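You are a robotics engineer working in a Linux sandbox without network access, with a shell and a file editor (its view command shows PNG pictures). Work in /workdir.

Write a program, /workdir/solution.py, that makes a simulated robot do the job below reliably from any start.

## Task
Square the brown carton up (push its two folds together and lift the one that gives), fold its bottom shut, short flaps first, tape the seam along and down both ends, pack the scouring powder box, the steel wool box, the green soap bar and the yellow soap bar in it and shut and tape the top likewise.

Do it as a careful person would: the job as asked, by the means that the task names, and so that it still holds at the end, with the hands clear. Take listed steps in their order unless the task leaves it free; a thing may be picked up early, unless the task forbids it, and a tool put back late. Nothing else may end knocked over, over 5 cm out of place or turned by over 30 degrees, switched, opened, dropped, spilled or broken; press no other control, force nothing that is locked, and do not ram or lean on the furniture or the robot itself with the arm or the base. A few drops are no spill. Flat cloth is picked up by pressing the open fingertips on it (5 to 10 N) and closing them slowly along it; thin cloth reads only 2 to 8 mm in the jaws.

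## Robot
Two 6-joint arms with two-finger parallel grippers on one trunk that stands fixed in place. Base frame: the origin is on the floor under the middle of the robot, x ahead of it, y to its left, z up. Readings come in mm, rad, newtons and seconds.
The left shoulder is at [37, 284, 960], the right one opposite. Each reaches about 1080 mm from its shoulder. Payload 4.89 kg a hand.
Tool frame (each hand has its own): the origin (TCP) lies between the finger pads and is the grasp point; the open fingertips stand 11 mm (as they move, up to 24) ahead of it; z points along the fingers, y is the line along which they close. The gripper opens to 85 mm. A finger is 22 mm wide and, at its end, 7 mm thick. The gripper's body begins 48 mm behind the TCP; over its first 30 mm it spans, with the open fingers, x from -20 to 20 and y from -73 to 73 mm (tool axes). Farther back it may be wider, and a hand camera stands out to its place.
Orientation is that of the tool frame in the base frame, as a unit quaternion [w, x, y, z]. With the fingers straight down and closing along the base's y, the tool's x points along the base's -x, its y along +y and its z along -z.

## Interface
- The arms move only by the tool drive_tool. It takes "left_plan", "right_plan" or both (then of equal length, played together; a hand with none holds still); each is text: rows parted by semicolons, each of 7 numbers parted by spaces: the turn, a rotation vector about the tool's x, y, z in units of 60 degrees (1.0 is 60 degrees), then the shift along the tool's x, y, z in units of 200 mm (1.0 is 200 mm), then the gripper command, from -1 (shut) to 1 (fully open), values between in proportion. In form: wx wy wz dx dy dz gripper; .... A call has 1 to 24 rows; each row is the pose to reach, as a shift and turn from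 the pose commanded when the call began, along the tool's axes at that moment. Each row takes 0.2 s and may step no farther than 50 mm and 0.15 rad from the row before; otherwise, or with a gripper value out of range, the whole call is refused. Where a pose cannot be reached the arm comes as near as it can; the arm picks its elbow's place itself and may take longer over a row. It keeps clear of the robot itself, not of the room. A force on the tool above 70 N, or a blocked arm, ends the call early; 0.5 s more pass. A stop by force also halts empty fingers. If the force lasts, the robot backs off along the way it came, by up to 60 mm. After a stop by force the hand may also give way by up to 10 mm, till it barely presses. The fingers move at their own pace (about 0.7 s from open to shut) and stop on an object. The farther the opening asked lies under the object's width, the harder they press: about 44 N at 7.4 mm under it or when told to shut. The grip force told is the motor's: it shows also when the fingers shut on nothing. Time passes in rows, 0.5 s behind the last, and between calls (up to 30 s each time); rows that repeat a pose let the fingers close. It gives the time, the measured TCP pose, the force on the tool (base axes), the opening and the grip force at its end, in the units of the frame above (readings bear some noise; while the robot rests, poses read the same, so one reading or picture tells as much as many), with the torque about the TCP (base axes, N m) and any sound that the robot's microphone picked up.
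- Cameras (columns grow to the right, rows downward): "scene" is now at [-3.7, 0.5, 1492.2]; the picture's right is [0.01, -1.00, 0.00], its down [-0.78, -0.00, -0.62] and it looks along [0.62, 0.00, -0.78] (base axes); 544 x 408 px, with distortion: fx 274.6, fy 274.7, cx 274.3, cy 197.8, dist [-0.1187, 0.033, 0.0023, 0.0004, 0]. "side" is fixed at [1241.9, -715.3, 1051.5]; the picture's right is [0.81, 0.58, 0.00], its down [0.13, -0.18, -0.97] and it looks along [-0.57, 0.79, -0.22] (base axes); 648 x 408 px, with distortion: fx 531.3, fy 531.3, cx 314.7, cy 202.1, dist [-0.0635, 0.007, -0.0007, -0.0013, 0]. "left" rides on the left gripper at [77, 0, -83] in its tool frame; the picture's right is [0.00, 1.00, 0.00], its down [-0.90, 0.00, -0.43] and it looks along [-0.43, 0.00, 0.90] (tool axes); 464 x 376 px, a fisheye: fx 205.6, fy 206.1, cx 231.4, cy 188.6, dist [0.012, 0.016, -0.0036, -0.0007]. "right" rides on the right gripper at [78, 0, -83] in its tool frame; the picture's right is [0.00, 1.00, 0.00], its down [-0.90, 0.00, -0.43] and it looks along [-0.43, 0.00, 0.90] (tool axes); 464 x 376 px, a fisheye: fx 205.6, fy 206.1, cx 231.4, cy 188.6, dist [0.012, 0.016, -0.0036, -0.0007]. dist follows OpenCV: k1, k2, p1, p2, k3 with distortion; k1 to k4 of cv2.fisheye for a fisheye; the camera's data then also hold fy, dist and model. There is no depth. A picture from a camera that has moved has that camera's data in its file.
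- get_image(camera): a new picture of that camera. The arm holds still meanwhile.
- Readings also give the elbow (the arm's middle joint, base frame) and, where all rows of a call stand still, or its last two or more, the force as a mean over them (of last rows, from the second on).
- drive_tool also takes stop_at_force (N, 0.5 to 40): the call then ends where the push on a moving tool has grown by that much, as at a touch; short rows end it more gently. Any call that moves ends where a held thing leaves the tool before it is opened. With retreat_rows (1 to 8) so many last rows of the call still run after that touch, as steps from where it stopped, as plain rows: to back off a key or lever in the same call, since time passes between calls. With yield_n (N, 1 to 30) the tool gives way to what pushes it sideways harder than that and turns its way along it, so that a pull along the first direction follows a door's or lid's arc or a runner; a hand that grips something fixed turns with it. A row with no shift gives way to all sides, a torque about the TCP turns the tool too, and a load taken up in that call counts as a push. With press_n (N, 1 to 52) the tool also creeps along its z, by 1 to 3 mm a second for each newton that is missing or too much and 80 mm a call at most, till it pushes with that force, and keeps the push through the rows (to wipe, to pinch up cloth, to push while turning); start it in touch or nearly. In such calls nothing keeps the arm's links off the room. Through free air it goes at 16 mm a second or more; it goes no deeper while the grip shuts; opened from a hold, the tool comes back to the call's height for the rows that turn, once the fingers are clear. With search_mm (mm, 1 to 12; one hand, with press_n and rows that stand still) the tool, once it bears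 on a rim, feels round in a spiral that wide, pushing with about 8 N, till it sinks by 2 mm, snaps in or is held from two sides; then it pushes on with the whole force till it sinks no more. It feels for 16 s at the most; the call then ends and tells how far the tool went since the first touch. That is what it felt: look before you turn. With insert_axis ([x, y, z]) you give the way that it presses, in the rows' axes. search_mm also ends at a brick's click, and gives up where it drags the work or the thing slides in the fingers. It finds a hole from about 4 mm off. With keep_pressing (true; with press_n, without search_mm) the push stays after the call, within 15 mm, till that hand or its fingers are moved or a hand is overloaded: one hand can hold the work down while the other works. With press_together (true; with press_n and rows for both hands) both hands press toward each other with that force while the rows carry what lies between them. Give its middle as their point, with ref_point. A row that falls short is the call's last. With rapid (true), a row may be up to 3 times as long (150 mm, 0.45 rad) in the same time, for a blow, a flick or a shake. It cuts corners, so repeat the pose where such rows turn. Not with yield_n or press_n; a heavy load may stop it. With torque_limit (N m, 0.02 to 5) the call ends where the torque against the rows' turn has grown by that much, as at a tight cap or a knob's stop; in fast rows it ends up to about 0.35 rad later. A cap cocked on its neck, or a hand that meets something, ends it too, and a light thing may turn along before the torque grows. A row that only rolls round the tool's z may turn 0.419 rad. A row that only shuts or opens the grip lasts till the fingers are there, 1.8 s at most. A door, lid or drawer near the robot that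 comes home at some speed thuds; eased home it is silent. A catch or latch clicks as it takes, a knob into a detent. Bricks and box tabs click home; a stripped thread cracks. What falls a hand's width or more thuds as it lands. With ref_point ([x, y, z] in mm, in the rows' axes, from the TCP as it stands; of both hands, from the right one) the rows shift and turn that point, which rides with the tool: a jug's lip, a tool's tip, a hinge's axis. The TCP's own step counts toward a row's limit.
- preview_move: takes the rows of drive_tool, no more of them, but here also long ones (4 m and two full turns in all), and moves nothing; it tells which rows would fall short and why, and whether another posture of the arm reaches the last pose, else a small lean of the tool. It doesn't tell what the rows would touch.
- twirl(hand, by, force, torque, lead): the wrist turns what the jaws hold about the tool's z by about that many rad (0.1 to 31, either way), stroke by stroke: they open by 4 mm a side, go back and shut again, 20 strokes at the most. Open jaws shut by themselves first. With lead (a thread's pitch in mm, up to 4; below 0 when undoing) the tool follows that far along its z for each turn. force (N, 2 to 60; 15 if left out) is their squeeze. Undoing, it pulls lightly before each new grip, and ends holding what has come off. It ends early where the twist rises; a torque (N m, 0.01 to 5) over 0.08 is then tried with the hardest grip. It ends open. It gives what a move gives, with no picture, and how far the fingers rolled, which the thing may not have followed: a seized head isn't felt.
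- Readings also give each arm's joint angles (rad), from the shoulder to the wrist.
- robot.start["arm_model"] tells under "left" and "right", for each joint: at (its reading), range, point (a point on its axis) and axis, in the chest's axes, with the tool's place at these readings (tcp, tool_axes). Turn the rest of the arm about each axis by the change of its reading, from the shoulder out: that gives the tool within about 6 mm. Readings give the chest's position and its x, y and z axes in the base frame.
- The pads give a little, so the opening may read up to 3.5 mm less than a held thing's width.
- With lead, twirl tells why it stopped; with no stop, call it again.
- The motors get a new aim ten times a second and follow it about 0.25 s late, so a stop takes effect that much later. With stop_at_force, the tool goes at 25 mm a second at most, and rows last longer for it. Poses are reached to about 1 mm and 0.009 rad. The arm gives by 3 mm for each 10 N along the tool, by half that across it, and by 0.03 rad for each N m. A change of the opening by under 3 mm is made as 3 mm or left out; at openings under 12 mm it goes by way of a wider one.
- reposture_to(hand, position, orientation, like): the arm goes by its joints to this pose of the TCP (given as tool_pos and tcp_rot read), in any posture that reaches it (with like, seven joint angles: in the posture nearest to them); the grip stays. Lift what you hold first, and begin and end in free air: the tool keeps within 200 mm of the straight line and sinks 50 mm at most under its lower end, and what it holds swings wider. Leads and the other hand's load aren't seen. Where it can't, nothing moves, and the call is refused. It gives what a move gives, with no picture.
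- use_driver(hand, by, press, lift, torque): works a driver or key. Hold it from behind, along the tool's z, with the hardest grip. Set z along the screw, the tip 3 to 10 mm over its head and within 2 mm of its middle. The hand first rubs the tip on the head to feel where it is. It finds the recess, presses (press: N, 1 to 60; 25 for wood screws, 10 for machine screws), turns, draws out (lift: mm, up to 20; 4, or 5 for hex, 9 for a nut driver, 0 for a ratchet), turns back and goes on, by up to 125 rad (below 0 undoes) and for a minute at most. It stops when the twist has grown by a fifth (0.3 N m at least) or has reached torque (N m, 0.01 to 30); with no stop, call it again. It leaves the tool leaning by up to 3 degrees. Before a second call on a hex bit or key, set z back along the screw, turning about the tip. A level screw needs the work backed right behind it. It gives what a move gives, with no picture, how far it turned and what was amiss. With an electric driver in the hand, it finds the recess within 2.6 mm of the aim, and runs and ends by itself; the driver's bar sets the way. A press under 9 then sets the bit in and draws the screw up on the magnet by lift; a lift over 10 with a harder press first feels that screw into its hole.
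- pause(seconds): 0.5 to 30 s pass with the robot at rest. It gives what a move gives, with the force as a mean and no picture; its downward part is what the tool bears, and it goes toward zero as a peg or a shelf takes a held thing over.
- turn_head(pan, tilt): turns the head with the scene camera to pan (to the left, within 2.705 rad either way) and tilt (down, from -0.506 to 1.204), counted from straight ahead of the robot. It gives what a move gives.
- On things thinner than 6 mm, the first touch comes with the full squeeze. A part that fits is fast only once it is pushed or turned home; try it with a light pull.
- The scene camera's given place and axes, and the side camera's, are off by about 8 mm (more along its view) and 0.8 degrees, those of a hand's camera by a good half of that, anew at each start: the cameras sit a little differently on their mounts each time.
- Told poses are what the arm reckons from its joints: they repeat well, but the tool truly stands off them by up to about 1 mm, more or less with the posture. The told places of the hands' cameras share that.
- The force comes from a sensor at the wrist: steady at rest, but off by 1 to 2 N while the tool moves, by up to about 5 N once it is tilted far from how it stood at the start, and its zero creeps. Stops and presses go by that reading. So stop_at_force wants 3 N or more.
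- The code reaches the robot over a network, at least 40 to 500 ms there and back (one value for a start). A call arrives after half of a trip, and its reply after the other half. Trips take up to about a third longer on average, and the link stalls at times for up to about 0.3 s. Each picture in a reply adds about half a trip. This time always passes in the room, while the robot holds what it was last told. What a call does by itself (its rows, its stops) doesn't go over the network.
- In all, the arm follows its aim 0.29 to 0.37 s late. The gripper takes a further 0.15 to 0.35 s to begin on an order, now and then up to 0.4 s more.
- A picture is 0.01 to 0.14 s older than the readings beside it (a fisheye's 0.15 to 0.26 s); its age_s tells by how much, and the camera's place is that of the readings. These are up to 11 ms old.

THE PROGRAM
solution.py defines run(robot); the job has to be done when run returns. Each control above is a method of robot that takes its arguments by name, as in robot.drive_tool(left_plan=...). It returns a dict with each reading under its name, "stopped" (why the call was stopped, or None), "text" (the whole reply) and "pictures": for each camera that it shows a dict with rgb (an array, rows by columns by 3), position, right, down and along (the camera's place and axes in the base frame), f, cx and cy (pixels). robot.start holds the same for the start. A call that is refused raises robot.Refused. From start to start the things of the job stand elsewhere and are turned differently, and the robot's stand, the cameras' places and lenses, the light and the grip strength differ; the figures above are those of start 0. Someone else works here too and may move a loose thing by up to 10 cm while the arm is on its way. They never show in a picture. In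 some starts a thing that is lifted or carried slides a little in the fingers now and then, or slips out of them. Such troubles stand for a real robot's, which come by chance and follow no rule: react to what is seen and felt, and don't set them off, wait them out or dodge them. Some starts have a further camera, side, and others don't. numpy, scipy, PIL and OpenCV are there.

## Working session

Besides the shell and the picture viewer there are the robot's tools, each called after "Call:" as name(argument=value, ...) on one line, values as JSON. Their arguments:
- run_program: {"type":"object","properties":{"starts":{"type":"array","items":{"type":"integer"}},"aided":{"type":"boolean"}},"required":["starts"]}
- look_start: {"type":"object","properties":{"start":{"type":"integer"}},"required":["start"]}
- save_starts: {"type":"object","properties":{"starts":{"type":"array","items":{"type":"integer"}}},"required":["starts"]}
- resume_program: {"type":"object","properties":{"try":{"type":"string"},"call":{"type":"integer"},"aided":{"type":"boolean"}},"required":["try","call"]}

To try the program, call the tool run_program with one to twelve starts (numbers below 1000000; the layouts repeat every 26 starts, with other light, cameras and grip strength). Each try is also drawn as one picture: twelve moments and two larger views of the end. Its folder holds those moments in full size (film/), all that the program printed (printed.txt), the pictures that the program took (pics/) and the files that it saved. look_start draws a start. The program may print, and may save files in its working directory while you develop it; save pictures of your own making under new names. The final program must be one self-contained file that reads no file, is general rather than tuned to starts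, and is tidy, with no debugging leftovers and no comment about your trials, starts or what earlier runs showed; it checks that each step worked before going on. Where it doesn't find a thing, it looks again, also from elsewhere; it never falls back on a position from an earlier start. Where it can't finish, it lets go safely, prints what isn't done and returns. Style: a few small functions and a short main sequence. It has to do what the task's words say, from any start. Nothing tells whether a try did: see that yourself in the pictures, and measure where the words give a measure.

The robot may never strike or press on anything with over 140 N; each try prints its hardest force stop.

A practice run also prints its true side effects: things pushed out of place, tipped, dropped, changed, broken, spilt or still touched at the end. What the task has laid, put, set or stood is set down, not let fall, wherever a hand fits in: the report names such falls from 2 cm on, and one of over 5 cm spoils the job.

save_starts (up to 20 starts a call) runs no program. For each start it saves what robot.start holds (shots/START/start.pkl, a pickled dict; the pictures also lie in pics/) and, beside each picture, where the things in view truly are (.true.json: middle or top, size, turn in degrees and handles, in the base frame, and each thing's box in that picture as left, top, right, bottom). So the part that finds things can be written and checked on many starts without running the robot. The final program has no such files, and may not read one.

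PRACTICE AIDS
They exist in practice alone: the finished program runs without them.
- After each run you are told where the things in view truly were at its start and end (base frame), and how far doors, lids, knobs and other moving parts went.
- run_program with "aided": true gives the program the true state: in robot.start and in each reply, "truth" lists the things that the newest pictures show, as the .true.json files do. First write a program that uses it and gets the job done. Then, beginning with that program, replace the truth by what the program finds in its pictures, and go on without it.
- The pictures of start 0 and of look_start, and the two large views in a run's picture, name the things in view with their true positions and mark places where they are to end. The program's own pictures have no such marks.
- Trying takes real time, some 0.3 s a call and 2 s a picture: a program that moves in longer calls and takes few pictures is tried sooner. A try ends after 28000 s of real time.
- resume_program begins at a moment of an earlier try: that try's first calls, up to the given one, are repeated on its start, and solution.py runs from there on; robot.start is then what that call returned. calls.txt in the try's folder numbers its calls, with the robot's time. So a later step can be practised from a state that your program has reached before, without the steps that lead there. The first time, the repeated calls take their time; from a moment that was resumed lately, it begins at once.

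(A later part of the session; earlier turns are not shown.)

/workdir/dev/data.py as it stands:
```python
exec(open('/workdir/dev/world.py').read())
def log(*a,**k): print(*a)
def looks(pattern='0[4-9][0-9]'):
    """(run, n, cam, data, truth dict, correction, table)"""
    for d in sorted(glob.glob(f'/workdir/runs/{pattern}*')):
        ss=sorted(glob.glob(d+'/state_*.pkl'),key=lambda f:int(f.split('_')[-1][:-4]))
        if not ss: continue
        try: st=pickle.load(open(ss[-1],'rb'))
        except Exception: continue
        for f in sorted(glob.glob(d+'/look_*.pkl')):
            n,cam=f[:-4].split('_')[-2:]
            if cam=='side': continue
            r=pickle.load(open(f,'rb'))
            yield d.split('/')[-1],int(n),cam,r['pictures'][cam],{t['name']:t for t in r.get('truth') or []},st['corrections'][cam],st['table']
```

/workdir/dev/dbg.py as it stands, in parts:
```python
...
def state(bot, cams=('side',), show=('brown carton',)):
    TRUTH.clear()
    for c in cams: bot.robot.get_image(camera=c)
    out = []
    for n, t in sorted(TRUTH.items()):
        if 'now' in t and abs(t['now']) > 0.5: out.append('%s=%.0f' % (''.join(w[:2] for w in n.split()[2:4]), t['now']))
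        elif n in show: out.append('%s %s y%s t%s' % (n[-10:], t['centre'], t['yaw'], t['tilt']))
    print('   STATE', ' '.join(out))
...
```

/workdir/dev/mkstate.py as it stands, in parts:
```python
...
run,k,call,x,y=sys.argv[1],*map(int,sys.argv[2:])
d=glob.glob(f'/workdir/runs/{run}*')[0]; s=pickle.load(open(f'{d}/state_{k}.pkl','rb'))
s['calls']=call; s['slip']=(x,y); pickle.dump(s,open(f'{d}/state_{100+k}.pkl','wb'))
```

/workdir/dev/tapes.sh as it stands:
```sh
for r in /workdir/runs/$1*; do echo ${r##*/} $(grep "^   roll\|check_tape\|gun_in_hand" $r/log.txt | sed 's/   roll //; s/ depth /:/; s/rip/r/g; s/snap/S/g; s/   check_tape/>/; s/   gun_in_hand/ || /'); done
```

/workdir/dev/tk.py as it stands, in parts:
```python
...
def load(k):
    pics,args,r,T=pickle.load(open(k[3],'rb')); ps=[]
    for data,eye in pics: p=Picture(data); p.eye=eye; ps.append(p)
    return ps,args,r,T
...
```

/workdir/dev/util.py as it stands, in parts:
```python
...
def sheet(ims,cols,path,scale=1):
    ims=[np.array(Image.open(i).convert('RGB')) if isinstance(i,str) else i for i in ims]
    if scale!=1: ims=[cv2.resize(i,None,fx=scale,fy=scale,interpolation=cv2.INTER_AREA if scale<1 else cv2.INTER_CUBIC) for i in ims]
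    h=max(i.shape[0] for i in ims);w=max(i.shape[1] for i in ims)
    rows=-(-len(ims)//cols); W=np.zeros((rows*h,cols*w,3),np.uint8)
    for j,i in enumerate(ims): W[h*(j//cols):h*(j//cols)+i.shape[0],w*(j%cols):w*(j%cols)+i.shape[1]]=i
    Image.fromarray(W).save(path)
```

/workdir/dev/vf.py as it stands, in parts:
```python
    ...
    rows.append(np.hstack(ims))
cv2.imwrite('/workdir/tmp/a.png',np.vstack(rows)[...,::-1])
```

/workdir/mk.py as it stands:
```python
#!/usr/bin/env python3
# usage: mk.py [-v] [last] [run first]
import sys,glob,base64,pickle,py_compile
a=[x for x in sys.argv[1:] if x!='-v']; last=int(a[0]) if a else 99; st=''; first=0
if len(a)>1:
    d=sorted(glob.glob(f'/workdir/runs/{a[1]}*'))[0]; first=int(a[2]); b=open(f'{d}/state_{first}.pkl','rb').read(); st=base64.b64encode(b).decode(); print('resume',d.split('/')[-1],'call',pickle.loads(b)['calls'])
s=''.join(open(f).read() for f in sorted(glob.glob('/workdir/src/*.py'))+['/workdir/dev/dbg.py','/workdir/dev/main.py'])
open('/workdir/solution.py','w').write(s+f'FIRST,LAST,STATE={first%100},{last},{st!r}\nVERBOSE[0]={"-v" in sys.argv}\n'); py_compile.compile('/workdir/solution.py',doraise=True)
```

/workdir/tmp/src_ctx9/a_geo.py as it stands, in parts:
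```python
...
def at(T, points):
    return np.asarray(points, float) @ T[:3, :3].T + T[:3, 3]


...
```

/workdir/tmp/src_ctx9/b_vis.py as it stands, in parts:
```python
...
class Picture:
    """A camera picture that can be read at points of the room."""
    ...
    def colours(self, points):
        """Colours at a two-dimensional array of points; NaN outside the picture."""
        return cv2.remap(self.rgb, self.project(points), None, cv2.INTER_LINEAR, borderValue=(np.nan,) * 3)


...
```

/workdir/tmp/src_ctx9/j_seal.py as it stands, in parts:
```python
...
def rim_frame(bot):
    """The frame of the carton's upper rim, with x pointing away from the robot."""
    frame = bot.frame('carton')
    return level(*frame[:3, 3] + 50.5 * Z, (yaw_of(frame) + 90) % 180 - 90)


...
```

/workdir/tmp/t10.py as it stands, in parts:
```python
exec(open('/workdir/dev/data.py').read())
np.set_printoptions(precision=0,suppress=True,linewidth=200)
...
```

View /workdir/runs/069_start97/film.png

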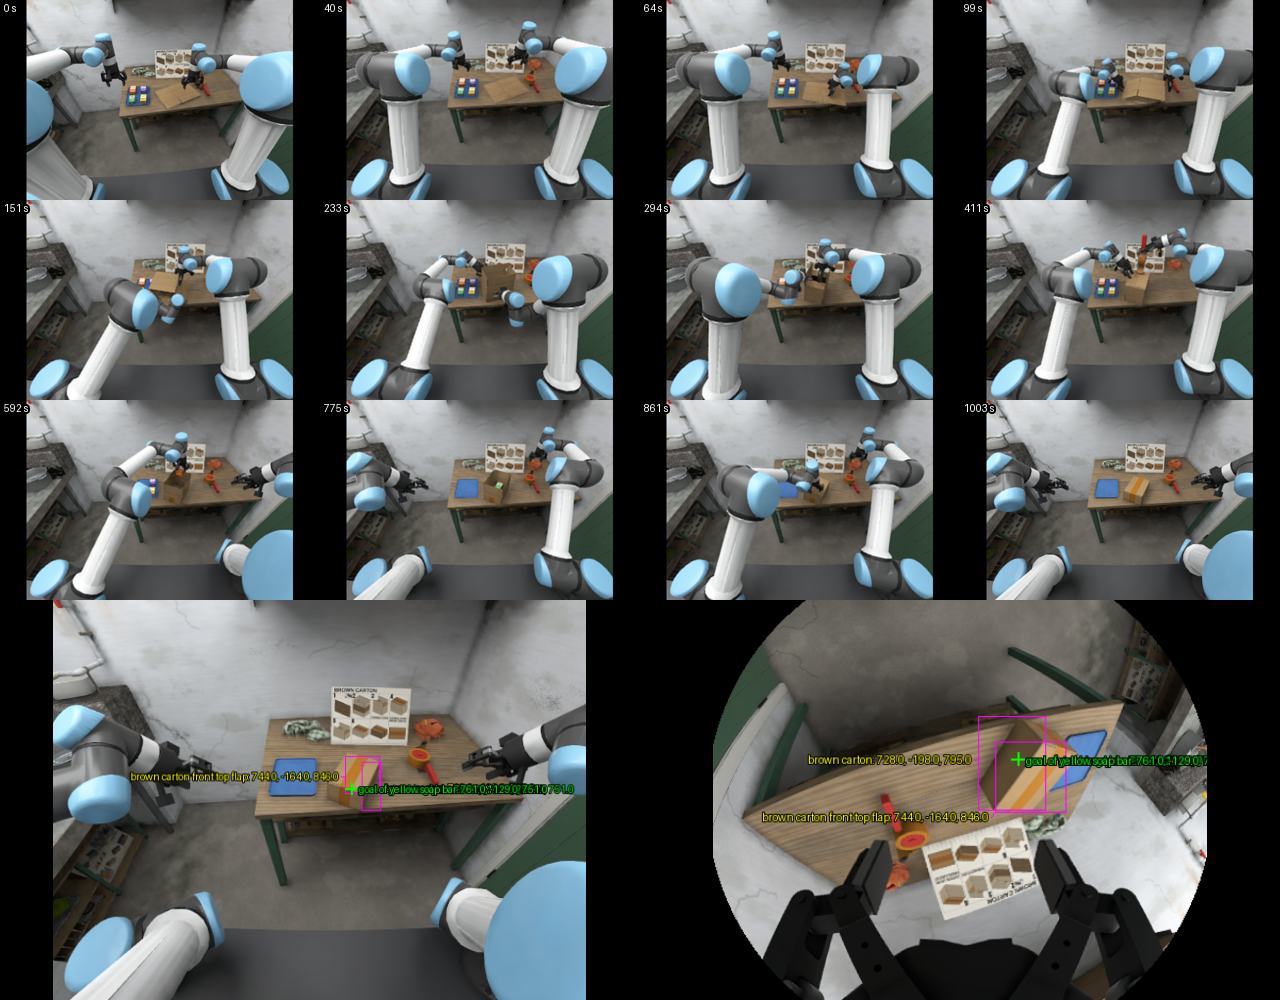

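```bash
cd /workdir && for r in 88 97; do grep -B16 -A5 "roll riprip depth" runs/069_start$r/log.txt | sed 's/| l- [^|]*|/|/' | cut -c1-110; echo; done; sed -n '/STEP 18/,/STEP 19/p' runs/069_start93/log.txt | tail -24 | sed 's/| l- [^|]*|/|/' | cut -c1-110
```

```text
#154 t=409 | r3 [ 808 -169 1110] F[-1.2 -0.9  1.7] w22.0g31  
#155 t=411 | r7 [ 752 -151 1113] F[-0.4 -0.9  1.7] w22.0g30  rip
#156 t=414 | r7 [ 696 -133 1112] F[-0.9 -0.4  2.1] w22.0g31  rip
#157 t=416 | r7 [ 640 -116 1107] F[-0.6 -0.2  2.5] w22.0g31  rip
#158 t=418 | r7 [ 585  -97 1098] F[-1.   0.3  2.2] w22.0g30  rip
#159 t=420 | r7 [ 531  -81 1086] F[-1.8  1.   1.4] w22.0g31  rip
   roll ripripripriprip depth 2.0
#160 t=422 | r7 [ 458  -56 1032] F[-2.3  1.3 -5.4] w22.0g31  
#161 t=424 | r5 [ 445  -52 1009] F[-2.8  1.2 -5.1] w22.0g31  
#162 t=426 | r3 [ 450  -54 1008] F[-3.7  1.1 -5.2] w22.0g31  
#163 t=427 | r3 [ 453  -55 1009] F[-6.   2.2 -4.7] w22.0g32  
#164 t=429 | r3 [ 454  -55 1009] F[-7.3  2.5 -4.8] w22.0g30  
#165 t=430 | r4 [454 -55 997] F[-7.4  2.8 -4.3] w22.0g30  rip
#166 t=432 | r4 [454 -56 985] F[-7.6  2.9 -4.3] w22.0g30  rip
#167 t=433 | r3 [454 -56 974] F[-7.1  1.9 -4.5] w22.0g31  
#168 t=435 | r3 [455 -56 974] F[-8.7  2.5 -4.5] w22.0g31  
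   roll riprip depth 4.5
#169 t=438 | r9 [ 487  -66 1013] F[-4.9  2.  -5.6] w22.0g31  
#170 t=439 | r5 [ 506  -72 1029] F[-5.5  2.9 -6.5] w22.0g31  snap
#171 t=441 | r3 [ 479  -64 1047] F[-2.3  1.  -5.7] w22.0g31  
#172 t=442 | l2 [754 -48 972] F[ 1.7  2.  -1.7] w59.8 | r- [ 480  -64 1047] F[-2.2  1.  -5.9] w22.0g31 stopped
#173 t=443 | l1 [754 -48 972] F[ 1.9  1.6 -2.3] w59.8 | r- [ 480  -64 1047] F[-2.3  0.8 -5.9] w22.0g30  

#162 t=416 | r7 [ 792 -138 1120] F[2.1 0.3 6.1] w22.0g39  rip
#163 t=418 | r7 [ 736 -120 1119] F[ 3.1 -0.4  5.3] w22.0g39  rip
#164 t=421 | r7 [ 681 -101 1114] F[ 2.2 -0.7  3.8] w22.0g39  rip
#165 t=423 | r7 [ 627  -82 1106] F[2.6 0.2 3.3] w22.0g38  rip
#166 t=425 | r7 [ 573  -65 1094] F[ 2.7 -0.4  2.5] w22.0g39  rip
#167 t=426 | r3 [ 573  -65 1094] F[2.6 0.1 4.1] w22.0g38  
   roll ripripripriprip depth 3.4
#168 t=429 | r7 [ 500  -40 1042] F[ 2.3 -0.8 -1.3] w22.0g39  
#169 t=431 | r5 [ 487  -36 1019] F[ 2.7 -0.7 -1. ] w22.0g38  
#170 t=432 | r3 [ 492  -38 1020] F[ 1.3 -0.5 -2.1] w22.0g38  
#171 t=434 | r3 [ 494  -38 1020] F[ 1.9 -0.6 -0.8] w22.0g39  
#172 t=435 | r3 [ 497  -39 1019] F[-2.1  1.2 -1.2] w22.0g39  
#173 t=436 | r4 [ 497  -39 1007] F[-1.5  1.1 -0.3] w22.0g39  rip
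#174 t=438 | r3 [ 498  -40 1008] F[-2.4  1.4 -0.3] w22.0g39  
#175 t=440 | r4 [498 -39 995] F[-2.1  0.7 -0.4] w22.0g38  
#176 t=441 | r3 [498 -40 984] F[-4.   1.4  0.3] w22.0g40  rip
   roll riprip depth 4.3
#177 t=444 | r9 [ 528  -50 1023] F[ 1.  -0.1 -2.7] w22.0g39  
#178 t=445 | r5 [ 548  -56 1039] F[-0.4  0.4 -2.9] w22.0g39  
#179 t=447 | r3 [ 558  -60 1045] F[-2.5  1.6 -1.1] w22.0g39  snap
#180 t=448 | r3 [ 522  -48 1057] F[ 1.4 -0.1 -2.6] w22.0g38  
#181 t=449 | l2 [795 -33 981] F[-0.4  0.6  0.9] w60.1  

#422 t=1095 | r7 [ 653  100 1051] F[-0.2 -2.6 10. ] w22.0g24  rip
#423 t=1098 | r7 [ 600  124 1046] F[ 0.7 -2.2 10.7] w22.0g24  rip
#424 t=1100 | r7 [ 548  148 1037] F[-0.5 -1.4 10.4] w22.0g24  rip
#425 t=1102 | r7 [ 498  172 1025] F[-0.6 -1.4  8.9] w22.0g23  rip
#426 t=1104 | r3 [ 497  172 1025] F[-0.6 -1.1  9.6] w22.0g24  
   roll ripripripripriprip depth 3.7
#427 t=1106 | r7 [428 205 973] F[-1.4 -0.9  3.5] w22.0g24  
#428 t=1108 | r5 [415 211 950] F[-1.7 -0.7  4.1] w22.0g24  
#429 t=1110 | r3 [419 209 950] F[-1.4 -0.7  2.8] w22.0g23  
#430 t=1111 | r3 [424 207 950] F[-1.5 -0.8  2.6] w22.0g23  
#431 t=1113 | r3 [427 206 950] F[-3.8 -0.1  3.5] w22.0g23  
#432 t=1114 | r3 [429 205 950] F[-6.4  1.7  4. ] w22.4g24  rip
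#433 t=1116 | r4 [429 205 939] F[-6.1  1.3  4.1] w22.4g24  rip
#434 t=1118 | r4 [429 205 926] F[-6.7  0.7  4.2] w22.4g24  rip
#435 t=1119 | r3 [430 204 916] F[-6.2  1.6  3.9] w22.4g24  
   roll ripriprip depth 10.2
#436 t=1122 | r9 [460 190 954] F[-2.1 -0.9  2.8] w22.8g24  snap, rip
#437 t=1124 | r5 [479 182 970] F[-3.1 -0.5  1.9] w22.4g24  snap
#438 t=1125 | r3 [448 196 988] F[-1.3 -1.6  2.2] w22.4g24  
#439 t=1127 | l2 [724 182 912] F[ 0.3 -1.3 -0.7] w58.4  
#440 t=1130 | l13 [ 619  122 1050] F[ 0.  -0.6 -0.7] w85.0  
#441 look left
   check_tape ripripripsnap, ripsnap
STEP 19 put the tape gun down again call 441 t=1130
```

```bash
cd /workdir && cat > dev/wall.py <<'E'
# wall.py run:step ... rectified near end wall from the first looks in that step
exec(open('/workdir/dev/data.py').read())
import sys
ims=[]
for a in sys.argv[1:]:
    run,k,n0=(a.split(':')+['0'])[:3]; bot=state(run,int(k)); rim=rim_frame(bot); d=glob.glob(f'/workdir/runs/{run}*')[0]
    ys,zs=np.meshgrid(np.arange(60,-60,-.5),np.arange(20,-115,-.5)); P=at(rim,np.stack([0*ys-114,ys,zs],-1)); c=[]
    for f in sorted(glob.glob(d+'/look_*.pkl')):
        n,cam=f[:-4].split('_')[-2:]
        if bot.calls-10<=int(n)<=bot.calls+6:
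            p=Picture(pickle.load(open(f,'rb'))['pictures'][cam],bot.corrections[cam]); v=p.eye-P.mean((0,1)); c.append((-(v@rim[:3,0])/norm(v)**2,n,p))
    _,n,p=max(c,key=first); im=np.nan_to_num(p.colours(P)); im=np.clip(im/np.percentile(im[60:],90)*200,0,255).astype(np.uint8).copy()
    for z in (0,-15,-35,-50): cv2.line(im,(0,(20-z)*2),(30,(20-z)*2),(0,255,0))
    cv2.putText(im,a+' '+n,(3,12),0,.4,(0,255,255)); ims.append(im)
sheet(ims,6,'/workdir/tmp/a.png')
E
python3 dev/wall.py 069_start88:10 069_start97:10 069_start93:19 069_start96:10 069_start96:19 069_start79:10
```

```text
(no output)
```

View /workdir/tmp/a.png

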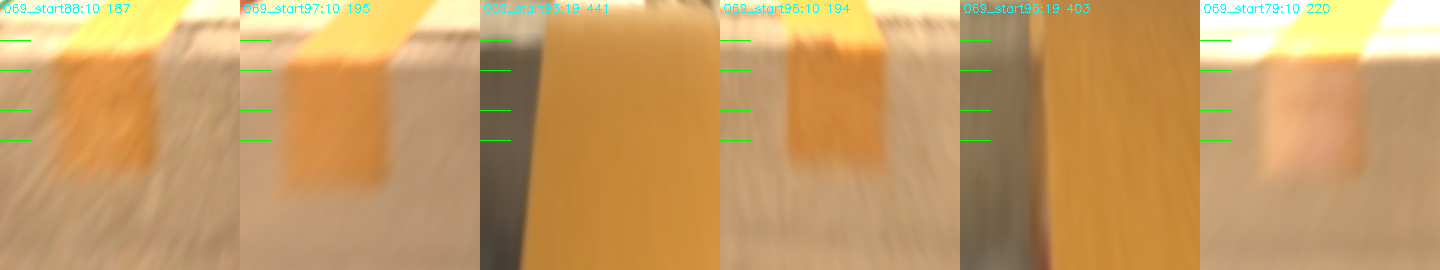

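```bash
cd /workdir && ./mk.py
```

```text
(no output)
```

Call:
run_program(starts=[104,117,95,80,82,83,85,86,90,92,98,100])

```text
start 104: the program ran to its end; ended at 1118 s after 448 calls; force stops 0; side effects: none; picture: runs/071_start104/film.png
truly, at the start (base frame, mm): brown carton middle [721.0, -1.0, 748.0], turned -21.0 degrees; scouring powder box middle [392.0, 129.0, 769.0], turned -12.0 degrees; brown carton inside top [705.0, -42.0, 825.0], turned -21.0 degrees; steel wool box middle [490.0, 111.0, 768.0], turned -8.0 degrees; green soap bar middle [368.0, 8.0, 765.0], turned -9.0 degrees; yellow soap bar middle [467.0, -11.0, 765.0], turned -14.0 degrees; carton leaflet middle [864.0, 337.0, 879.0], turned -3.0 degrees; checked towel middle [518.0, 438.0, 772.0], its own corners [[431.0, 485.0, 747.0], [526.0, 427.0, 747.0], [617.0, 388.0, 747.0], [498.0, 525.0, 747.0]], 23% lying open; brown carton left top flap middle [719.0, 91.0, 755.0], turned to 0.0 degrees (shut 90.0, open 0.0); brown carton front top flap middle [753.0, 82.0, 748.0], turned to 0.0 degrees (shut 90.0, open 0.0); brown carton left bottom flap middle [658.0, -67.0, 755.0], turned to 0.0 degrees (shut 90.0, open 0.0); brown carton front bottom flap middle [689.0, -84.0, 748.0], turned to 0.0 degrees (shut 90.0, open 0.0); brown carton left wall middle [688.0, 12.0, 755.0], turned to 2.0 degrees (shut 90.0, open 0.0); brown carton back bottom flap middle [829.0, -137.0, 757.0], turned to 0.0 degrees (shut 90.0, open 0.0)
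truly, at the end (base frame, mm): brown carton middle [690.0, -105.0, 799.0], turned 153.0 degrees; scouring powder box middle [762.0, -58.0, 772.0], turned -118.0 degrees; brown carton inside top [725.0, -37.0, 754.0], turned 153.0 degrees; steel wool box middle [672.0, -9.0, 771.0], turned -119.0 degrees; green soap bar middle [761.0, -58.0, 806.0], turned 62.0 degrees; yellow soap bar middle [676.0, -13.0, 804.0], turned -118.0 degrees; checked towel middle [518.0, 438.0, 772.0], its own corners [[431.0, 485.0, 747.0], [526.0, 427.0, 747.0], [617.0, 388.0, 747.0], [498.0, 525.0, 747.0]], 23% lying open; blue tray middle [429.0, 59.0, 753.0], turned -11.0 degrees
truly, parts that move: brown carton left top flap turns from 90 (shut) to 0 (open) degrees: 0 at the start, 0 to 92 on the way, 89.8 at the end; brown carton front top flap turns from 90 (shut) to 0 (open) degrees: 0 at the start, 0 to 90.3 on the way, 90.1 at the end; brown carton left bottom flap turns from 90 (shut) to 0 (open) degrees: 0 at the start, 0 to 97.2 on the way, 89.7 at the end; brown carton front bottom flap turns from 90 (shut) to 0 (open) degrees: 0 at the start, 0 to 90.3 on the way, 90 at the end; brown carton left wall turns from 90 (shut) to 0 (open) degrees: 2 at the start, 2 to 135 on the way, 89.3 at the end; brown carton back bottom flap turns from 90 (shut) to 0 (open) degrees: 0 at the start, -0.1 to 90.4 on the way, 90 at the end; brown carton right bottom flap turns from 90 (shut) to 0 (open) degrees: -0 at the start, -0 to 93 on the way, 89.7 at the end; brown carton back wall turns from 90 (shut) to 0 (open) degrees: 178 at the start, 45 to 178 on the way, 90.7 at the end
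ALL DONE t=1118

start 117: the program ran to its end; ended at 1117 s after 437 calls; force stops 0; side effects: none; picture: runs/071_start117/film.png
truly, at the start (base frame, mm): scouring powder box middle [351.0, 106.0, 765.0], turned 8.0 degrees; brown carton inside top [700.0, -11.0, 820.0], turned 19.0 degrees; steel wool box middle [450.0, 122.0, 764.0], turned 12.0 degrees; green soap bar middle [371.0, -16.0, 761.0], turned 11.0 degrees; yellow soap bar middle [469.0, -1.0, 761.0], turned 6.0 degrees; carton leaflet middle [812.0, 377.0, 874.0], turned 3.0 degrees; brown carton back top flap middle [800.0, 164.0, 752.0], turned to 0.0 degrees (shut 90.0, open 0.0); brown carton front top flap middle [657.0, 116.0, 743.0], turned to 0.0 degrees (shut 90.0, open 0.0); brown carton left top flap middle [625.0, 101.0, 750.0], turned to 0.0 degrees (shut 90.0, open 0.0); brown carton back wall middle [828.0, 80.0, 752.0], turned to 178.0 degrees (shut 90.0, open 0.0); brown carton right wall middle [861.0, 91.0, 746.0], turned to 2.0 degrees (shut 90.0, open 0.0); checked towel middle [453.0, 446.0, 767.0], its own corners [[360.0, 481.0, 742.0], [462.0, 436.0, 742.0], [557.0, 409.0, 742.0], [421.0, 529.0, 742.0]], 23% lying open; brown carton left bottom flap middle [680.0, -60.0, 750.0], turned to 0.0 degrees (shut 90.0, open 0.0); brown carton left wall middle [653.0, 21.0, 750.0], turned to 2.0 degrees (shut 90.0, open 0.0); brown carton front bottom flap middle [714.0, -52.0, 743.0], turned to 0.0 degrees (shut 90.0, open 0.0); brown carton back bottom flap middle [856.0, -5.0, 752.0], turned to 0.0 degrees (shut 90.0, open 0.0)
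truly, at the end (base frame, mm): brown carton middle [659.0, -42.0, 794.0], turned 153.0 degrees; scouring powder box middle [729.0, 7.0, 768.0], turned -117.0 degrees; brown carton inside top [694.0, 27.0, 749.0], turned 153.0 degrees; steel wool box middle [643.0, 51.0, 767.0], turned -118.0 degrees; green soap bar middle [735.0, 3.0, 802.0], turned 62.0 degrees; yellow soap bar middle [644.0, 50.0, 800.0], turned 61.0 degrees; checked towel middle [453.0, 446.0, 767.0], its own corners [[360.0, 481.0, 742.0], [462.0, 436.0, 742.0], [557.0, 409.0, 742.0], [421.0, 529.0, 742.0]], 23% lying open; brown carton right top flap middle [627.0, 61.0, 841.0], turned to 90.0 degrees (shut 90.0, open 0.0); brown carton right wall middle [593.0, 78.0, 794.0], turned to 88.8 degrees (shut 90.0, open 0.0); blue tray middle [410.0, 53.0, 748.0], turned 9.0 degrees
truly, parts that move: brown carton back top flap turns from 90 (shut) to 0 (open) degrees: 0 at the start, -0.8 to 90.4 on the way, 90.3 at the end; brown carton front top flap turns from 90 (shut) to 0 (open) degrees: 0 at the start, 0 to 90.3 on the way, 90.2 at the end; brown carton left top flap turns from 90 (shut) to 0 (open) degrees: 0 at the start, 0 to 92.4 on the way, 90 at the end; brown carton back wall turns from 90 (shut) to 0 (open) degrees: 178 at the start, 45 to 178 on the way, 91.2 at the end; brown carton right wall turns from 90 (shut) to 0 (open) degrees: 2 at the start, 2 to 135 on the way, 88.8 at the end; brown carton left bottom flap turns from 90 (shut) to 0 (open) degrees: 0 at the start, 0 to 97.1 on the way, 89.7 at the end; brown carton left wall turns from 90 (shut) to 0 (open) degrees: 2 at the start, 2 to 135 on the way, 88.8 at the end; brown carton front bottom flap turns from 90 (shut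) to 0 (open) degrees: 0 at the start, 0 to 90.3 on the way, 90 at the end
ALL DONE t=1117

start 95: the program ran to its end; ended at 1317 s after 480 calls; force stops 0; side effects: none; picture: runs/071_start95/film.png
truly, at the start (base frame, mm): scouring powder box middle [380.0, 129.0, 760.0], turned -5.0 degrees; brown carton inside top [677.0, 27.0, 816.0], turned -6.0 degrees; steel wool box middle [480.0, 123.0, 759.0], turned -1.0 degrees; green soap bar middle [372.0, 5.0, 756.0], turned -2.0 degrees; yellow soap bar middle [472.0, -1.0, 756.0], turned -7.0 degrees; carton leaflet middle [825.0, 399.0, 870.0], turned -2.0 degrees; brown carton left bottom flap middle [638.0, -9.0, 746.0], turned to 0.0 degrees (shut 90.0, open 0.0); brown carton front bottom flap middle [673.0, -17.0, 739.0], turned to 0.0 degrees (shut 90.0, open 0.0); checked towel middle [455.0, 443.0, 763.0], its own corners [[361.0, 477.0, 738.0], [464.0, 433.0, 738.0], [559.0, 408.0, 738.0], [422.0, 526.0, 738.0]], 23% lying open; brown carton left wall middle [647.0, 75.0, 746.0], turned to 2.0 degrees (shut 90.0, open 0.0); brown carton left top flap middle [655.0, 160.0, 746.0], turned to 0.0 degrees (shut 90.0, open 0.0); blue tray middle [426.0, 64.0, 744.0], turned -4.0 degrees; brown carton front top flap middle [690.0, 160.0, 739.0], turned to 0.0 degrees (shut 90.0, open 0.0); brown carton back bottom flap middle [822.0, -31.0, 748.0], turned to 0.0 degrees (shut 90.0, open 0.0); brown carton back top flap middle [839.0, 146.0, 748.0], turned to 0.0 degrees (shut 90.0, open 0.0)
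truly, at the end (base frame, mm): brown carton middle [680.0, -34.0, 790.0], turned 154.0 degrees; scouring powder box middle [755.0, 11.0, 764.0], turned -118.0 degrees; brown carton inside top [714.0, 35.0, 745.0], turned 154.0 degrees; steel wool box middle [663.0, 61.0, 763.0], turned -117.0 degrees; green soap bar middle [757.0, 12.0, 798.0], turned 63.0 degrees; yellow soap bar middle [670.0, 57.0, 796.0], turned 62.0 degrees; checked towel middle [455.0, 443.0, 763.0], its own corners [[361.0, 477.0, 738.0], [464.0, 433.0, 738.0], [559.0, 408.0, 738.0], [422.0, 526.0, 738.0]], 23% lying open; brown carton right top flap middle [647.0, 69.0, 837.0], turned to 90.0 degrees (shut 90.0, open 0.0); brown carton right wall middle [612.0, 86.0, 790.0], turned to 88.4 degrees (shut 90.0, open 0.0); blue tray middle [426.0, 64.0, 744.0], turned -4.0 degrees
truly, parts that move: brown carton left bottom flap turns from 90 (shut) to 0 (open) degrees: 0 at the start, 0 to 97.1 on the way, 89.7 at the end; brown carton front bottom flap turns from 90 (shut) to 0 (open) degrees: 0 at the start, 0 to 90.3 on the way, 90 at the end; brown carton left wall turns from 90 (shut) to 0 (open) degrees: 2 at the start, 2 to 135 on the way, 88.4 at the end; brown carton left top flap turns from 90 (shut) to 0 (open) degrees: 0 at the start, 0 to 92.7 on the way, 90 at the end; brown carton front top flap turns from 90 (shut) to 0 (open) degrees: 0 at the start, 0 to 90.3 on the way, 90.1 at the end; brown carton back bottom flap turns from 90 (shut) to 0 (open) degrees: 0 at the start, -0.2 to 90.4 on the way, 90 at the end; brown carton back top flap turns from 90 (shut) to 0 (open) degrees: 0 at the start, -0.7 to 90.4 on the way, 90.3 at the end; brown carton back wall turns from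 90 (shut) to 0 (open) degrees: 178 at the start, 45 to 178 on the way, 91.6 at the end
   RETRY 285 the steel wool box is not between the fingers
ALL DONE t=1316

start 80: the program ran to its end; ended at 1150 s after 442 calls; force stops 0; side effects: none; picture: runs/071_start80/film.png
truly, at the start (base frame, mm): brown carton middle [691.0, 37.0, 743.0], turned 2.0 degrees; scouring powder box middle [392.0, 93.0, 765.0], turned -2.0 degrees; brown carton inside top [692.0, -8.0, 820.0], turned 2.0 degrees; steel wool box middle [492.0, 91.0, 764.0], turned 2.0 degrees; green soap bar middle [389.0, -31.0, 761.0], turned 1.0 degrees; yellow soap bar middle [489.0, -33.0, 761.0], turned -4.0 degrees; brown carton left bottom flap middle [658.0, -49.0, 750.0], turned to 0.0 degrees (shut 90.0, open 0.0); checked towel middle [481.0, 416.0, 767.0], its own corners [[390.0, 456.0, 742.0], [490.0, 406.0, 742.0], [583.0, 374.0, 742.0], [454.0, 501.0, 742.0]], 23% lying open; brown carton front bottom flap middle [693.0, -52.0, 743.0], turned to 0.0 degrees (shut 90.0, open 0.0); brown carton left top flap middle [653.0, 121.0, 750.0], turned to 0.0 degrees (shut 90.0, open 0.0); blue tray middle [440.0, 30.0, 748.0], turned -1.0 degrees; brown carton left wall middle [656.0, 36.0, 750.0], turned to 2.0 degrees (shut 90.0, open 0.0); brown carton front top flap middle [688.0, 125.0, 743.0], turned to 0.0 degrees (shut 90.0, open 0.0); carton leaflet middle [842.0, 350.0, 874.0], turned 1.0 degrees; brown carton back bottom flap middle [843.0, -48.0, 752.0], turned to 0.0 degrees (shut 90.0, open 0.0); brown carton back wall middle [841.0, 41.0, 752.0], turned to 178.0 degrees (shut 90.0, open 0.0)
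truly, at the end (base frame, mm): brown carton middle [716.0, -132.0, 794.0], turned 158.0 degrees; scouring powder box middle [782.0, -79.0, 768.0], turned -113.0 degrees; brown carton inside top [745.0, -61.0, 749.0], turned 158.0 degrees; steel wool box middle [692.0, -41.0, 767.0], turned -113.0 degrees; green soap bar middle [788.0, -81.0, 802.0], turned 67.0 degrees; yellow soap bar middle [695.0, -41.0, 800.0], turned -113.0 degrees; checked towel middle [481.0, 416.0, 767.0], its own corners [[390.0, 456.0, 742.0], [490.0, 406.0, 742.0], [583.0, 374.0, 742.0], [454.0, 501.0, 742.0]], 23% lying open
truly, parts that move: brown carton left bottom flap turns from 90 (shut) to 0 (open) degrees: 0 at the start, 0 to 99.2 on the way, 89.7 at the end; brown carton front bottom flap turns from 90 (shut) to 0 (open) degrees: 0 at the start, 0 to 90.3 on the way, 90 at the end; brown carton left top flap turns from 90 (shut) to 0 (open) degrees: 0 at the start, 0 to 92.5 on the way, 90 at the end; brown carton left wall turns from 90 (shut) to 0 (open) degrees: 2 at the start, 2 to 135 on the way, 88.5 at the end; brown carton front top flap turns from 90 (shut) to 0 (open) degrees: 0 at the start, 0 to 90.3 on the way, 90.3 at the end; brown carton back bottom flap turns from 90 (shut) to 0 (open) degrees: 0 at the start, -0.4 to 90.4 on the way, 90 at the end; brown carton back wall turns from 90 (shut) to 0 (open) degrees: 178 at the start, 45 to 178 on the way, 91.5 at the end; brown carton right bottom flap turns from 90 (shut) to 0 (open) degrees: -0 at the start, -0.1 to 92.7 on the way, 89.7 at the end
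ALL DONE t=1150

start 82: the program ran to its end; ended at 1347 s after 453 calls; force stops 0; side effects: none; picture: runs/071_start82/film.png
truly, at the start (base frame, mm): brown carton middle [738.0, -68.0, 743.0], turned -30.0 degrees; scouring powder box middle [409.0, 50.0, 764.0], turned -11.0 degrees; brown carton inside top [715.0, -107.0, 820.0], turned -30.0 degrees; steel wool box middle [507.0, 32.0, 763.0], turned -7.0 degrees; green soap bar middle [386.0, -72.0, 760.0], turned -8.0 degrees; yellow soap bar middle [485.0, -90.0, 760.0], turned -13.0 degrees; brown carton left top flap middle [751.0, 23.0, 749.0], turned to 0.0 degrees (shut 90.0, open 0.0); checked towel middle [532.0, 352.0, 766.0], its own corners [[444.0, 398.0, 742.0], [540.0, 341.0, 742.0], [631.0, 303.0, 742.0], [511.0, 439.0, 742.0]], 23% lying open; brown carton front top flap middle [783.0, 8.0, 743.0], turned to 0.0 degrees (shut 90.0, open 0.0); brown carton left wall middle [708.0, -51.0, 749.0], turned to 2.0 degrees (shut 90.0, open 0.0); carton leaflet middle [903.0, 252.0, 874.0], turned 0.0 degrees; brown carton front bottom flap middle [693.0, -145.0, 743.0], turned to 0.0 degrees (shut 90.0, open 0.0); brown carton left bottom flap middle [665.0, -124.0, 749.0], turned to 0.0 degrees (shut 90.0, open 0.0); brown carton back bottom flap middle [822.0, -221.0, 752.0], turned to 0.0 degrees (shut 90.0, open 0.0); blue tray middle [447.0, -20.0, 748.0], turned -10.0 degrees; brown carton right bottom flap middle [854.0, -235.0, 745.0], turned to -0.0 degrees (shut 90.0, open 0.0)
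truly, at the end (base frame, mm): brown carton middle [687.0, -203.0, 793.0], turned 150.0 degrees; scouring powder box middle [760.0, -155.0, 767.0], turned -120.0 degrees; brown carton inside top [725.0, -137.0, 749.0], turned 150.0 degrees; steel wool box middle [680.0, -110.0, 766.0], turned -120.0 degrees; green soap bar middle [765.0, -161.0, 802.0], turned 59.0 degrees; yellow soap bar middle [683.0, -111.0, 799.0], turned -120.0 degrees; checked towel middle [532.0, 352.0, 766.0], its own corners [[444.0, 398.0, 742.0], [540.0, 341.0, 742.0], [631.0, 303.0, 742.0], [511.0, 439.0, 742.0]], 23% lying open; brown carton front top flap middle [706.0, -170.0, 844.0], turned to 90.2 degrees (shut 90.0, open 0.0); brown carton right top flap middle [661.0, -100.0, 840.0], turned to 90.0 degrees (shut 90.0, open 0.0)
truly, parts that move: brown carton left top flap turns from 90 (shut) to 0 (open) degrees: 0 at the start, 0 to 92.3 on the way, 89.9 at the end; brown carton front top flap turns from 90 (shut) to 0 (open) degrees: 0 at the start, -0.4 to 90.3 on the way, 90.2 at the end; brown carton left wall turns from 90 (shut) to 0 (open) degrees: 2 at the start, 2 to 135 on the way, 89.5 at the end; brown carton front bottom flap turns from 90 (shut) to 0 (open) degrees: 0 at the start, 0 to 90.3 on the way, 90 at the end; brown carton left bottom flap turns from 90 (shut) to 0 (open) degrees: 0 at the start, 0 to 98.5 on the way, 89.7 at the end; brown carton back bottom flap turns from 90 (shut) to 0 (open) degrees: 0 at the start, -0.4 to 90.5 on the way, 90 at the end; brown carton right bottom flap turns from 90 (shut) to 0 (open) degrees: -0 at the start, -0 to 93.8 on the way, 89.7 at the end; brown carton back wall turns from 90 (shut) to 0 (open) degrees: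 178 at the start, 45 to 178 on the way, 90.5 at the end
ALL DONE t=1347

start 83: the program ran to its end; ended at 1207 s after 460 calls; force stops 0; side effects: none; picture: runs/071_start83/film.png
truly, at the start (base frame, mm): scouring powder box middle [371.0, 113.0, 762.0], turned -3.0 degrees; brown carton inside top [680.0, -12.0, 817.0], turned -10.0 degrees; steel wool box middle [471.0, 110.0, 761.0], turned 1.0 degrees; green soap bar middle [367.0, -11.0, 758.0], turned 0.0 degrees; yellow soap bar middle [467.0, -14.0, 758.0], turned -5.0 degrees; checked towel middle [480.0, 414.0, 764.0], its own corners [[390.0, 456.0, 739.0], [488.0, 404.0, 739.0], [581.0, 370.0, 739.0], [455.0, 500.0, 739.0]], 23% lying open; brown carton left bottom flap middle [638.0, -46.0, 747.0], turned to 0.0 degrees (shut 90.0, open 0.0); brown carton front bottom flap middle [672.0, -56.0, 740.0], turned to 0.0 degrees (shut 90.0, open 0.0); brown carton left top flap middle [667.0, 121.0, 747.0], turned to 0.0 degrees (shut 90.0, open 0.0); carton leaflet middle [849.0, 317.0, 871.0], turned 1.0 degrees; blue tray middle [419.0, 49.0, 745.0], turned -2.0 degrees; brown carton left wall middle [652.0, 38.0, 747.0], turned to 2.0 degrees (shut 90.0, open 0.0); brown carton front top flap middle [702.0, 119.0, 740.0], turned to 0.0 degrees (shut 90.0, open 0.0); brown carton back bottom flap middle [820.0, -81.0, 749.0], turned to 0.0 degrees (shut 90.0, open 0.0)
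truly, at the end (base frame, mm): brown carton middle [683.0, -138.0, 791.0], turned 151.0 degrees; scouring powder box middle [755.0, -91.0, 765.0], turned -120.0 degrees; brown carton inside top [721.0, -71.0, 746.0], turned 151.0 degrees; steel wool box middle [671.0, -43.0, 764.0], turned -120.0 degrees; green soap bar middle [760.0, -94.0, 799.0], turned 60.0 degrees; yellow soap bar middle [674.0, -45.0, 797.0], turned -120.0 degrees; checked towel middle [480.0, 414.0, 764.0], its own corners [[390.0, 456.0, 739.0], [488.0, 404.0, 739.0], [581.0, 370.0, 739.0], [455.0, 500.0, 739.0]], 23% lying open; blue tray middle [419.0, 49.0, 745.0], turned -2.0 degrees
truly, parts that move: brown carton left bottom flap turns from 90 (shut) to 0 (open) degrees: 0 at the start, 0 to 97.1 on the way, 89.7 at the end; brown carton front bottom flap turns from 90 (shut) to 0 (open) degrees: 0 at the start, 0 to 90.3 on the way, 90 at the end; brown carton left top flap turns from 90 (shut) to 0 (open) degrees: 0 at the start, 0 to 92.2 on the way, 90 at the end; brown carton left wall turns from 90 (shut) to 0 (open) degrees: 2 at the start, 2 to 135 on the way, 89.8 at the end; brown carton front top flap turns from 90 (shut) to 0 (open) degrees: 0 at the start, 0 to 90.3 on the way, 90.2 at the end; brown carton back bottom flap turns from 90 (shut) to 0 (open) degrees: 0 at the start, 0 to 90.3 on the way, 90 at the end; brown carton right bottom flap turns from 90 (shut) to 0 (open) degrees: -0 at the start, -0 to 92.8 on the way, 89.7 at the end; brown carton back wall turns from 90 (shut) to 0 (open) degrees: 178 at the start, 45 to 178 on the way, 90.2 at the end
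ALL DONE t=1207

start 85: the program ran to its end; ended at 1220 s after 479 calls; force stops 0; side effects: none; picture: runs/071_start85/film.png
truly, at the start (base frame, mm): brown carton middle [691.0, -57.0, 745.0], turned -6.0 degrees; scouring powder box middle [373.0, 93.0, 766.0], turned -3.0 degrees; brown carton inside top [686.0, -102.0, 821.0], turned -6.0 degrees; steel wool box middle [473.0, 89.0, 765.0], turned 1.0 degrees; green soap bar middle [368.0, -31.0, 762.0], turned 0.0 degrees; yellow soap bar middle [468.0, -35.0, 762.0], turned -5.0 degrees; brown carton left top flap middle [665.0, 31.0, 751.0], turned to 0.0 degrees (shut 90.0, open 0.0); blue tray middle [420.0, 29.0, 749.0], turned -2.0 degrees; brown carton front top flap middle [700.0, 31.0, 745.0], turned to 0.0 degrees (shut 90.0, open 0.0); brown carton left wall middle [656.0, -53.0, 751.0], turned to 2.0 degrees (shut 90.0, open 0.0); checked towel middle [499.0, 398.0, 768.0], its own corners [[410.0, 441.0, 744.0], [508.0, 388.0, 744.0], [600.0, 353.0, 744.0], [475.0, 484.0, 744.0]], 23% lying open; brown carton left bottom flap middle [647.0, -138.0, 751.0], turned to 0.0 degrees (shut 90.0, open 0.0); carton leaflet middle [847.0, 302.0, 876.0], turned -2.0 degrees; brown carton front bottom flap middle [682.0, -146.0, 745.0], turned to 0.0 degrees (shut 90.0, open 0.0); brown carton back top flap middle [849.0, 15.0, 754.0], turned to 0.0 degrees (shut 90.0, open 0.0); brown carton back wall middle [840.0, -73.0, 754.0], turned to 178.0 degrees (shut 90.0, open 0.0)
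truly, at the end (base frame, mm): brown carton middle [686.0, -155.0, 795.0], turned 151.0 degrees; scouring powder box middle [760.0, -112.0, 769.0], turned -119.0 degrees; brown carton inside top [723.0, -88.0, 751.0], turned 151.0 degrees; steel wool box middle [668.0, -57.0, 768.0], turned -119.0 degrees; green soap bar middle [760.0, -108.0, 803.0], turned 60.0 degrees; yellow soap bar middle [675.0, -62.0, 801.0], turned -120.0 degrees; checked towel middle [499.0, 398.0, 768.0], its own corners [[410.0, 441.0, 744.0], [508.0, 388.0, 744.0], [600.0, 353.0, 744.0], [475.0, 484.0, 744.0]], 23% lying open
truly, parts that move: brown carton left top flap turns from 90 (shut) to 0 (open) degrees: 0 at the start, 0 to 91.4 on the way, 89.9 at the end; brown carton front top flap turns from 90 (shut) to 0 (open) degrees: 0 at the start, 0 to 90.3 on the way, 90.2 at the end; brown carton left wall turns from 90 (shut) to 0 (open) degrees: 2 at the start, 2 to 135 on the way, 89.2 at the end; brown carton left bottom flap turns from 90 (shut) to 0 (open) degrees: 0 at the start, 0 to 98.2 on the way, 89.7 at the end; brown carton front bottom flap turns from 90 (shut) to 0 (open) degrees: 0 at the start, 0 to 90.3 on the way, 90 at the end; brown carton back top flap turns from 90 (shut) to 0 (open) degrees: 0 at the start, -1.2 to 90.4 on the way, 90.3 at the end; brown carton back wall turns from 90 (shut) to 0 (open) degrees: 178 at the start, 45 to 178 on the way, 90.8 at the end; brown carton back bottom flap turns from 90 (shut) to 0 (open) degrees: 0 at the start, 0 to 90.4 on the way, 90 at the end
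   RETRY 285 a hand met something where it should move freely
ALL DONE t=1220

start 86: the program ran to its end; ended at 1069 s after 445 calls; force stops 0; side effects: none; picture: runs/071_start86/film.png
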